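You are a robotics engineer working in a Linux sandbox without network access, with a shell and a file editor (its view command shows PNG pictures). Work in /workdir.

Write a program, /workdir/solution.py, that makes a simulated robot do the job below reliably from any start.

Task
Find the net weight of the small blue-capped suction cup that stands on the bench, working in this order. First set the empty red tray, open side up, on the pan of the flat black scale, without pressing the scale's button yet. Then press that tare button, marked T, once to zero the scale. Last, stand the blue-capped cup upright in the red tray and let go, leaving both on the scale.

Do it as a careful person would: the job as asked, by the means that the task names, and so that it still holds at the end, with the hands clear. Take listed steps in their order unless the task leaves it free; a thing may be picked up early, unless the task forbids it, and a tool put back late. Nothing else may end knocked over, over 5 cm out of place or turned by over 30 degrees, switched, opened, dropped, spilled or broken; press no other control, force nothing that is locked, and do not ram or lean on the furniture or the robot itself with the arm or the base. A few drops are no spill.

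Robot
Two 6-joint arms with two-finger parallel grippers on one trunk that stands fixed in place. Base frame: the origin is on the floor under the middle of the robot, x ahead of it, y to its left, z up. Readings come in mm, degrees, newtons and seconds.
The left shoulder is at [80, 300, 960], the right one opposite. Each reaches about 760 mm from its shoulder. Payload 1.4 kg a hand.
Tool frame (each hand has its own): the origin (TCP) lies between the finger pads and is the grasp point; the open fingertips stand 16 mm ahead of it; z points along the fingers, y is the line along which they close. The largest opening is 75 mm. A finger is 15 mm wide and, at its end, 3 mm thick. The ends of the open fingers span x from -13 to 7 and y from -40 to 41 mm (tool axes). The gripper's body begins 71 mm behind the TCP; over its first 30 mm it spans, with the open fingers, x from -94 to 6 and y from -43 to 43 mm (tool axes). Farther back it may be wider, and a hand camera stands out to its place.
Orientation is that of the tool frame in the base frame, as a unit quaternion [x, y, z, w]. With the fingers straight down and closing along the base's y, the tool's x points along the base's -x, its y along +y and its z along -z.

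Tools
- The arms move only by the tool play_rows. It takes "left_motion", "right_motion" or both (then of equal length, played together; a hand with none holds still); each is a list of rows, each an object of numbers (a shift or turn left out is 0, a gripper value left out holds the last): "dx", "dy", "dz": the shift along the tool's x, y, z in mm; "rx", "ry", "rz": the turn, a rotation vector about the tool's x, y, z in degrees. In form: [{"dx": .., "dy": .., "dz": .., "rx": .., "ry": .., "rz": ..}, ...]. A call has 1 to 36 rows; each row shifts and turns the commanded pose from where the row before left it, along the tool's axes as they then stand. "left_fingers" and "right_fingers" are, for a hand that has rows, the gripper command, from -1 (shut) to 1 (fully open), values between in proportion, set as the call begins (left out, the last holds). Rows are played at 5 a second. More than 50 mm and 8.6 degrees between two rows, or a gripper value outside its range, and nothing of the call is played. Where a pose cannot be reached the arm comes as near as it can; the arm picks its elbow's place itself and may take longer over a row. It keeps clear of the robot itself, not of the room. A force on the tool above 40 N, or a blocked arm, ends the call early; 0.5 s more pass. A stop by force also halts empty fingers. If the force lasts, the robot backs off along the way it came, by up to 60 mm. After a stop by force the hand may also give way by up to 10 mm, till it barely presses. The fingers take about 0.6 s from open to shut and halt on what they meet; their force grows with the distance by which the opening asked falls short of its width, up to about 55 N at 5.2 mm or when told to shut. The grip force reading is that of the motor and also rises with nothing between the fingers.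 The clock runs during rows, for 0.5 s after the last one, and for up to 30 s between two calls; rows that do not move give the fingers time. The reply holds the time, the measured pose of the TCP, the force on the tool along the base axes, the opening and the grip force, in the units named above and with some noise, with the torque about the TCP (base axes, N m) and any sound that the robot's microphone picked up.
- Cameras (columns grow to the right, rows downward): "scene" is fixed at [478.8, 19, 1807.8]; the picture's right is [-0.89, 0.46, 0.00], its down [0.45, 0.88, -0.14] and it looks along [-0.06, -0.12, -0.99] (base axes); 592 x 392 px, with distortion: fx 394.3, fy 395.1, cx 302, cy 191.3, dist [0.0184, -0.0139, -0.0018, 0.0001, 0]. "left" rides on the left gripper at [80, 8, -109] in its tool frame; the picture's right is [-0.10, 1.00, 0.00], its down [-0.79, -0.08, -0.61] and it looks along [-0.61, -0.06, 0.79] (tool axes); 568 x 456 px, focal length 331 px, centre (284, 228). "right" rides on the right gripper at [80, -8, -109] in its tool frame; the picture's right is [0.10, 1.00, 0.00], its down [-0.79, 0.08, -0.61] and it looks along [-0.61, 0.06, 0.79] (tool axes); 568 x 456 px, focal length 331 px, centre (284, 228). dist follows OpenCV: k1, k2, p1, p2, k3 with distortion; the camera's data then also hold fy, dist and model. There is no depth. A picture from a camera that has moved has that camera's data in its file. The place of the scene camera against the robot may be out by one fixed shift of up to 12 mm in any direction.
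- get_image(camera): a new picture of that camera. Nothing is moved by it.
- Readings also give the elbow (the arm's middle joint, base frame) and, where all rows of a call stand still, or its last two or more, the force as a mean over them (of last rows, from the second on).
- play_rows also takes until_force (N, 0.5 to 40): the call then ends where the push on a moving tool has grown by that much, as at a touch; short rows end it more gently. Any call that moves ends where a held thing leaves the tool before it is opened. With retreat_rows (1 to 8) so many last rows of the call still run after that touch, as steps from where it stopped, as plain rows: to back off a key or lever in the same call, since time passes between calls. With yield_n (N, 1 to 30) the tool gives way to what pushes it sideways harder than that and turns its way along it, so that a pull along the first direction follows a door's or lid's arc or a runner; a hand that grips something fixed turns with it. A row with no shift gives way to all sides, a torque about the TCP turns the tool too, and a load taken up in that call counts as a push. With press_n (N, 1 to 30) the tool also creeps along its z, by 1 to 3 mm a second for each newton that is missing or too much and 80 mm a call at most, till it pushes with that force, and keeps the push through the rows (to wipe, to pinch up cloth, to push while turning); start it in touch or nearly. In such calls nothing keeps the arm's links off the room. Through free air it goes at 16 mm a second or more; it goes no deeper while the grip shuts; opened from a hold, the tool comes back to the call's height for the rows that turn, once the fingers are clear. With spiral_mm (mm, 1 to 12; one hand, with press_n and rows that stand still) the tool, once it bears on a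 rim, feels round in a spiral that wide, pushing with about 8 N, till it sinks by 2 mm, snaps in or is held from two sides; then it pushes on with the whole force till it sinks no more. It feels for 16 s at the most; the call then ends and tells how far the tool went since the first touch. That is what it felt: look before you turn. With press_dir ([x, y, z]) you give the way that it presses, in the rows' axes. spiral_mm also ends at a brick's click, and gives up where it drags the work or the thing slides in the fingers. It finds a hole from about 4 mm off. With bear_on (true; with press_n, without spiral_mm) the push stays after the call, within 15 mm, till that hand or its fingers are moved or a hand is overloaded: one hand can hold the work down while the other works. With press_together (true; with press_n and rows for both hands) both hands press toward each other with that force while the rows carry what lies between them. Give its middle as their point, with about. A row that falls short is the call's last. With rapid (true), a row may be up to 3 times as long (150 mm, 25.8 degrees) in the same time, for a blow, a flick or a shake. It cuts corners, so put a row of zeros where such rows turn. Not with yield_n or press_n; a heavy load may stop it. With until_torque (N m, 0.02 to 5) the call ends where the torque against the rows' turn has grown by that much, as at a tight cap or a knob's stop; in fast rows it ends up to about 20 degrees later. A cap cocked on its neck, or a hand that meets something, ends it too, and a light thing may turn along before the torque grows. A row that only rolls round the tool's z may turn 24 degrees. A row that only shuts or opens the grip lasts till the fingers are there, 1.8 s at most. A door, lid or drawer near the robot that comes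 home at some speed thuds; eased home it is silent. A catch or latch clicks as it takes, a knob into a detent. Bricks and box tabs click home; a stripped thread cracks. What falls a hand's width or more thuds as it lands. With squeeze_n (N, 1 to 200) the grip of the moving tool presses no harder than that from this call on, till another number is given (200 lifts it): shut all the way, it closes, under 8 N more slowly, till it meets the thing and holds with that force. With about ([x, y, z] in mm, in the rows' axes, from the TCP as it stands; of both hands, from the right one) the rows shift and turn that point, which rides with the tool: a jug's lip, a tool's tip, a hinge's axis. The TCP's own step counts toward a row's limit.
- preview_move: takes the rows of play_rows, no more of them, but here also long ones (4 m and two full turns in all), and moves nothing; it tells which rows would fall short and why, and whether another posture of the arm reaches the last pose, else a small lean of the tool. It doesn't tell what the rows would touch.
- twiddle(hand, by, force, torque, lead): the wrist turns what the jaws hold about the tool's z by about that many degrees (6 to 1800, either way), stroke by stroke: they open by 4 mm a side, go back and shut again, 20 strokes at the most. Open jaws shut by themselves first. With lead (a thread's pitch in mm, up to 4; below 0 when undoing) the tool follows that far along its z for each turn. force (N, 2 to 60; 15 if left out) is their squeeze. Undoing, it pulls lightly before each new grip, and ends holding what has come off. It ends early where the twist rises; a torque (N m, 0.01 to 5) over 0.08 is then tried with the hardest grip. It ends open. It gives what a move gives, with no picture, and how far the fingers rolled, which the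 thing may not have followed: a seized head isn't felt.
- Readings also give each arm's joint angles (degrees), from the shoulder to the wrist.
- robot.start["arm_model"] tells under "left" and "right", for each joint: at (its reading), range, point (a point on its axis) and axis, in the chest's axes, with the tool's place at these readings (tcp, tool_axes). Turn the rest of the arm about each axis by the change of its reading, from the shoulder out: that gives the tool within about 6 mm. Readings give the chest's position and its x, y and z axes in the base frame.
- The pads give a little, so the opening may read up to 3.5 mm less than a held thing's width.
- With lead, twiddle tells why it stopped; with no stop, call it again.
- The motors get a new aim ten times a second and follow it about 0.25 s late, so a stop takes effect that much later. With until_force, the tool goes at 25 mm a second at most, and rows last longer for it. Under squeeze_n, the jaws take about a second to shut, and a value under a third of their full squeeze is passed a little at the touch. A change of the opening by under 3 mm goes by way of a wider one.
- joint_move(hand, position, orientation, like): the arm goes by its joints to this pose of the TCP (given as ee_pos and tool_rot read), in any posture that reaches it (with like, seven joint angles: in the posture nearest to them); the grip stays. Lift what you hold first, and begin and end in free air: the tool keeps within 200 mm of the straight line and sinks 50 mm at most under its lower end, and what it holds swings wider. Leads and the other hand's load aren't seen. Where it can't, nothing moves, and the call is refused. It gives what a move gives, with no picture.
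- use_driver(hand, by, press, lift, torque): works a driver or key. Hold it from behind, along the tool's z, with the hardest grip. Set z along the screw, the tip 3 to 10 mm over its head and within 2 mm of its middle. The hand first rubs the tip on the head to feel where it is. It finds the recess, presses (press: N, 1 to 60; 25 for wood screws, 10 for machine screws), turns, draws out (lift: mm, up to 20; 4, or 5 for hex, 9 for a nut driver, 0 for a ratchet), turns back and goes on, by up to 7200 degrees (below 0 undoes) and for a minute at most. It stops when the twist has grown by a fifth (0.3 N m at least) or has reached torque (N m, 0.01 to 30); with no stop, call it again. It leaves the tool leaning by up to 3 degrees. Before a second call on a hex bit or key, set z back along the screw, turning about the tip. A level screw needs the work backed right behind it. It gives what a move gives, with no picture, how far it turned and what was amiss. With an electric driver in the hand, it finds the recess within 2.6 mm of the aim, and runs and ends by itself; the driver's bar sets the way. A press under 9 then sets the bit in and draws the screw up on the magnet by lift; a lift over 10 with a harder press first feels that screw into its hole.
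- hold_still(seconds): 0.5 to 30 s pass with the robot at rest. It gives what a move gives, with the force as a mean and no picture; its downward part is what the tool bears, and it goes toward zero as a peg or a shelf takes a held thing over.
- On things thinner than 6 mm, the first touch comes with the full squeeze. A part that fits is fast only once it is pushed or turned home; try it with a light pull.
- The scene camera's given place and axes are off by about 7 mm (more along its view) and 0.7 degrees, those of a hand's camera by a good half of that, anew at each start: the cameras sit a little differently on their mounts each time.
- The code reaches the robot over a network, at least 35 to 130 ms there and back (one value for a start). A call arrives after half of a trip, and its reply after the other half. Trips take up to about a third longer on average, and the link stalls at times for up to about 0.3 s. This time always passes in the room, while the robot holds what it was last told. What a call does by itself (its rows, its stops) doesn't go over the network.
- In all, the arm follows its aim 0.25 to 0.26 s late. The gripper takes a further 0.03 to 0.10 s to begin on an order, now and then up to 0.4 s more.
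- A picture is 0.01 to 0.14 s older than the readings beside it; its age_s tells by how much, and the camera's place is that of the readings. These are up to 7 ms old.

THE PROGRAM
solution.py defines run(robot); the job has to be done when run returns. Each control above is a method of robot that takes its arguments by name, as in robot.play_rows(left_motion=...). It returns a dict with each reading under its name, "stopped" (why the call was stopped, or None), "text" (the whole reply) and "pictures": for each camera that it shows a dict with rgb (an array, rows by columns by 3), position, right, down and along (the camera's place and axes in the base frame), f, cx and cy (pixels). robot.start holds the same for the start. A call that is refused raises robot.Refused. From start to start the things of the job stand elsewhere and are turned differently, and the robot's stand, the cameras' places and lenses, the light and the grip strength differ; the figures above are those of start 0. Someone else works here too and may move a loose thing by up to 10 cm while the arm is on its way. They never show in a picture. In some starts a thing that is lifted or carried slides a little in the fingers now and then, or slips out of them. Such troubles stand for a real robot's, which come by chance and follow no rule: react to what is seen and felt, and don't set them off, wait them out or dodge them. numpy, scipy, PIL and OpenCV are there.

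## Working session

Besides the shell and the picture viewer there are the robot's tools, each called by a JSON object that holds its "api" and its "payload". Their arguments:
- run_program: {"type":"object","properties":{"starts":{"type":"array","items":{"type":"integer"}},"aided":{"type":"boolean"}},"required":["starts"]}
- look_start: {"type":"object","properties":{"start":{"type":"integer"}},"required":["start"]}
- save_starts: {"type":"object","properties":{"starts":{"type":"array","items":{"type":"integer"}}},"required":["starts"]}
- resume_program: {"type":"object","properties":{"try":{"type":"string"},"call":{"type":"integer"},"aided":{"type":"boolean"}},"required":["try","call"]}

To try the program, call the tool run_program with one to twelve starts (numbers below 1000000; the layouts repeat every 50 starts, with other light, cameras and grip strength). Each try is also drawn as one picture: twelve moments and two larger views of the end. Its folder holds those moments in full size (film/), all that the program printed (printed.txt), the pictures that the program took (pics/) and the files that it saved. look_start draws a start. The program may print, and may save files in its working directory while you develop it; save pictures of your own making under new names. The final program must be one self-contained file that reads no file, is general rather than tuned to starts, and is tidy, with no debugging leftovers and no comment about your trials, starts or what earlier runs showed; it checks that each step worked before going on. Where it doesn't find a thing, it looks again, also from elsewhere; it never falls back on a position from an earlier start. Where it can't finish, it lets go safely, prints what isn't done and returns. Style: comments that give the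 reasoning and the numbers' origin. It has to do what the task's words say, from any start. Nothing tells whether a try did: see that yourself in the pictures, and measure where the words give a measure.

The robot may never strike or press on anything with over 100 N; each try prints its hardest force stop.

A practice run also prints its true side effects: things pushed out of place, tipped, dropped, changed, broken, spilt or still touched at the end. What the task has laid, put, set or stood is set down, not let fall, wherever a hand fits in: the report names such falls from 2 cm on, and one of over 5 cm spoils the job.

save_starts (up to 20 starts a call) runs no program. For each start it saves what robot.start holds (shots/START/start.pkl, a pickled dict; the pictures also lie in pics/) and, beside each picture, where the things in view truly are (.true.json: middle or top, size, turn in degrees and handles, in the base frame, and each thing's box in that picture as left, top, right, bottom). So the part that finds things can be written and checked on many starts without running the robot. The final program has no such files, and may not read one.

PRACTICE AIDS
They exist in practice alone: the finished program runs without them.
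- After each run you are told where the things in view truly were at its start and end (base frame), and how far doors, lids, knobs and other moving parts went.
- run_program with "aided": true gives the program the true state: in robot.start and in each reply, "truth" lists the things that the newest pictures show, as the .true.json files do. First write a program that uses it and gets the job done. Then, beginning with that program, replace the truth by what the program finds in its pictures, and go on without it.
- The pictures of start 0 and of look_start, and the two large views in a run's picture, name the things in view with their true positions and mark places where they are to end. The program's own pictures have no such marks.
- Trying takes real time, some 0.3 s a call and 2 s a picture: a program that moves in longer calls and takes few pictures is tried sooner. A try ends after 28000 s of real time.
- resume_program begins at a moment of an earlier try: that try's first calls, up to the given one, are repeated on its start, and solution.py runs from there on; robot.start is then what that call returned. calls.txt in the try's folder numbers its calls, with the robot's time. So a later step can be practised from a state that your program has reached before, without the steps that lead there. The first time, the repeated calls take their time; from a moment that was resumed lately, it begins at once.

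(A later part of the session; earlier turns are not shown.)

View /workdir/pics/a.png

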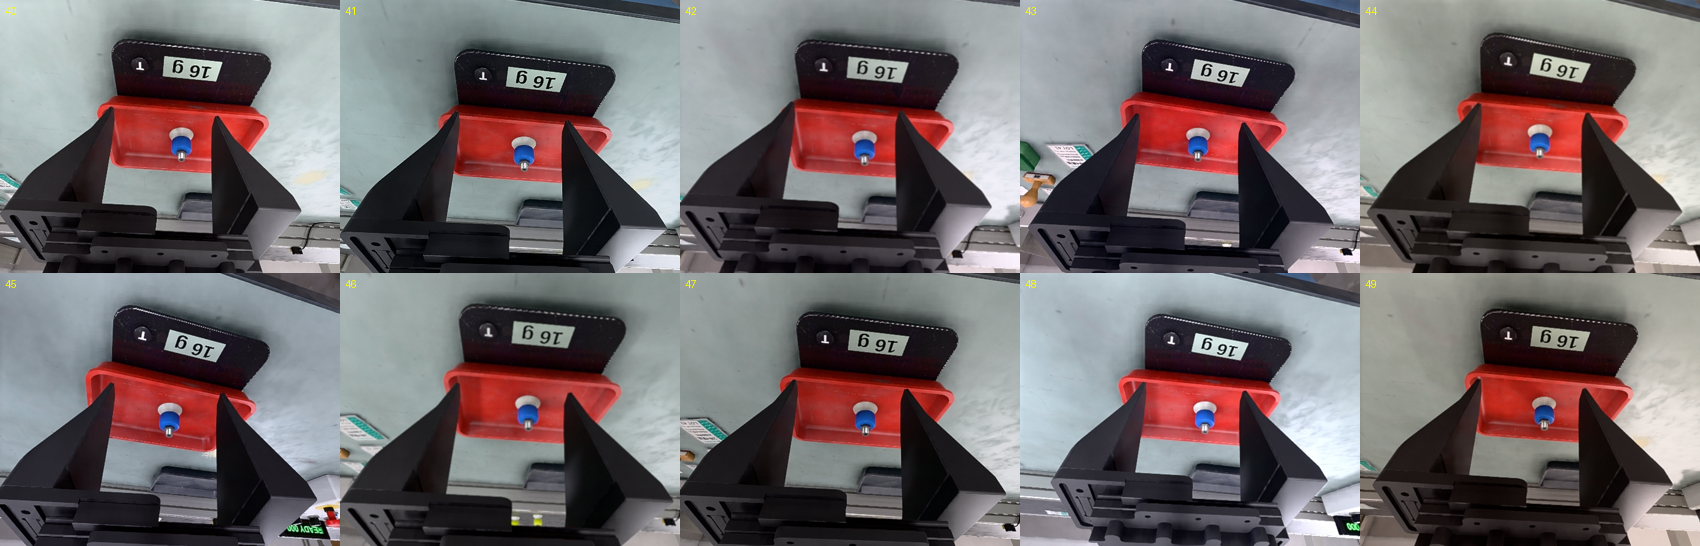

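View /workdir/pics/b.png

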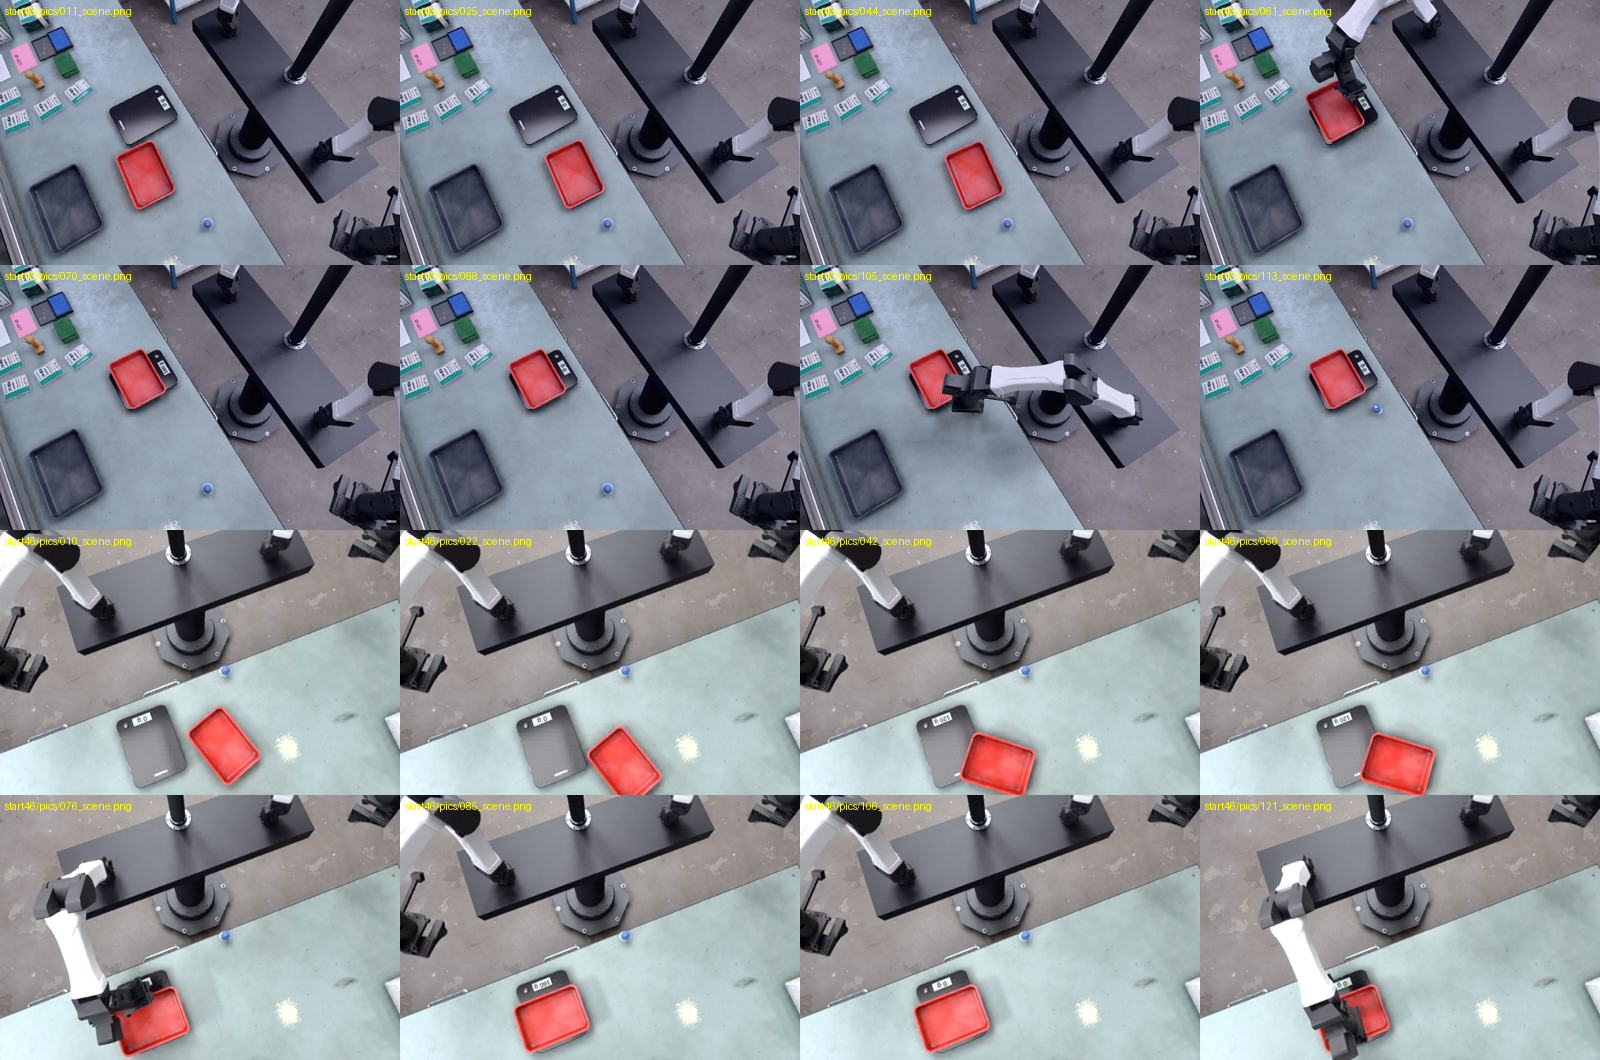

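```bash
cd /workdir && python3 - <<'E'
from PIL import Image,ImageDraw
import glob
fs=sorted(glob.glob('runs/020_start118/pics/*scene.png'))[2:10]
W=Image.new('RGB',(360*4,238*2))
for i,f in enumerate(fs):
    im=Image.open(f).convert('RGB').resize((360,238)); ImageDraw.Draw(im).text((5,5),f[-13:],fill='yellow'); W.paste(im,(360*(i%4),238*(i//4)))
W.save('pics/a.png')
E
grep -c "left the tool" runs/02[01]_*/printed.txt | grep -v ":0"
```

```text
runs/020_start118/printed.txt:1
runs/020_start123/printed.txt:1
runs/020_start87/printed.txt:1
runs/020_start88/printed.txt:1
runs/021_start43/printed.txt:1
runs/021_start46/printed.txt:2
```

View /workdir/pics/a.png

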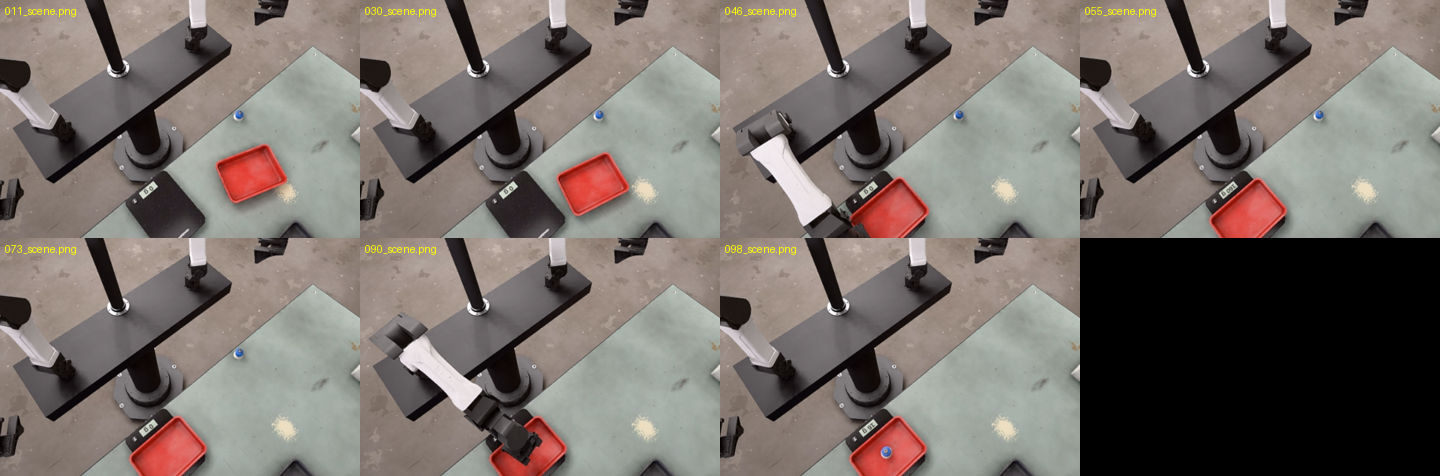

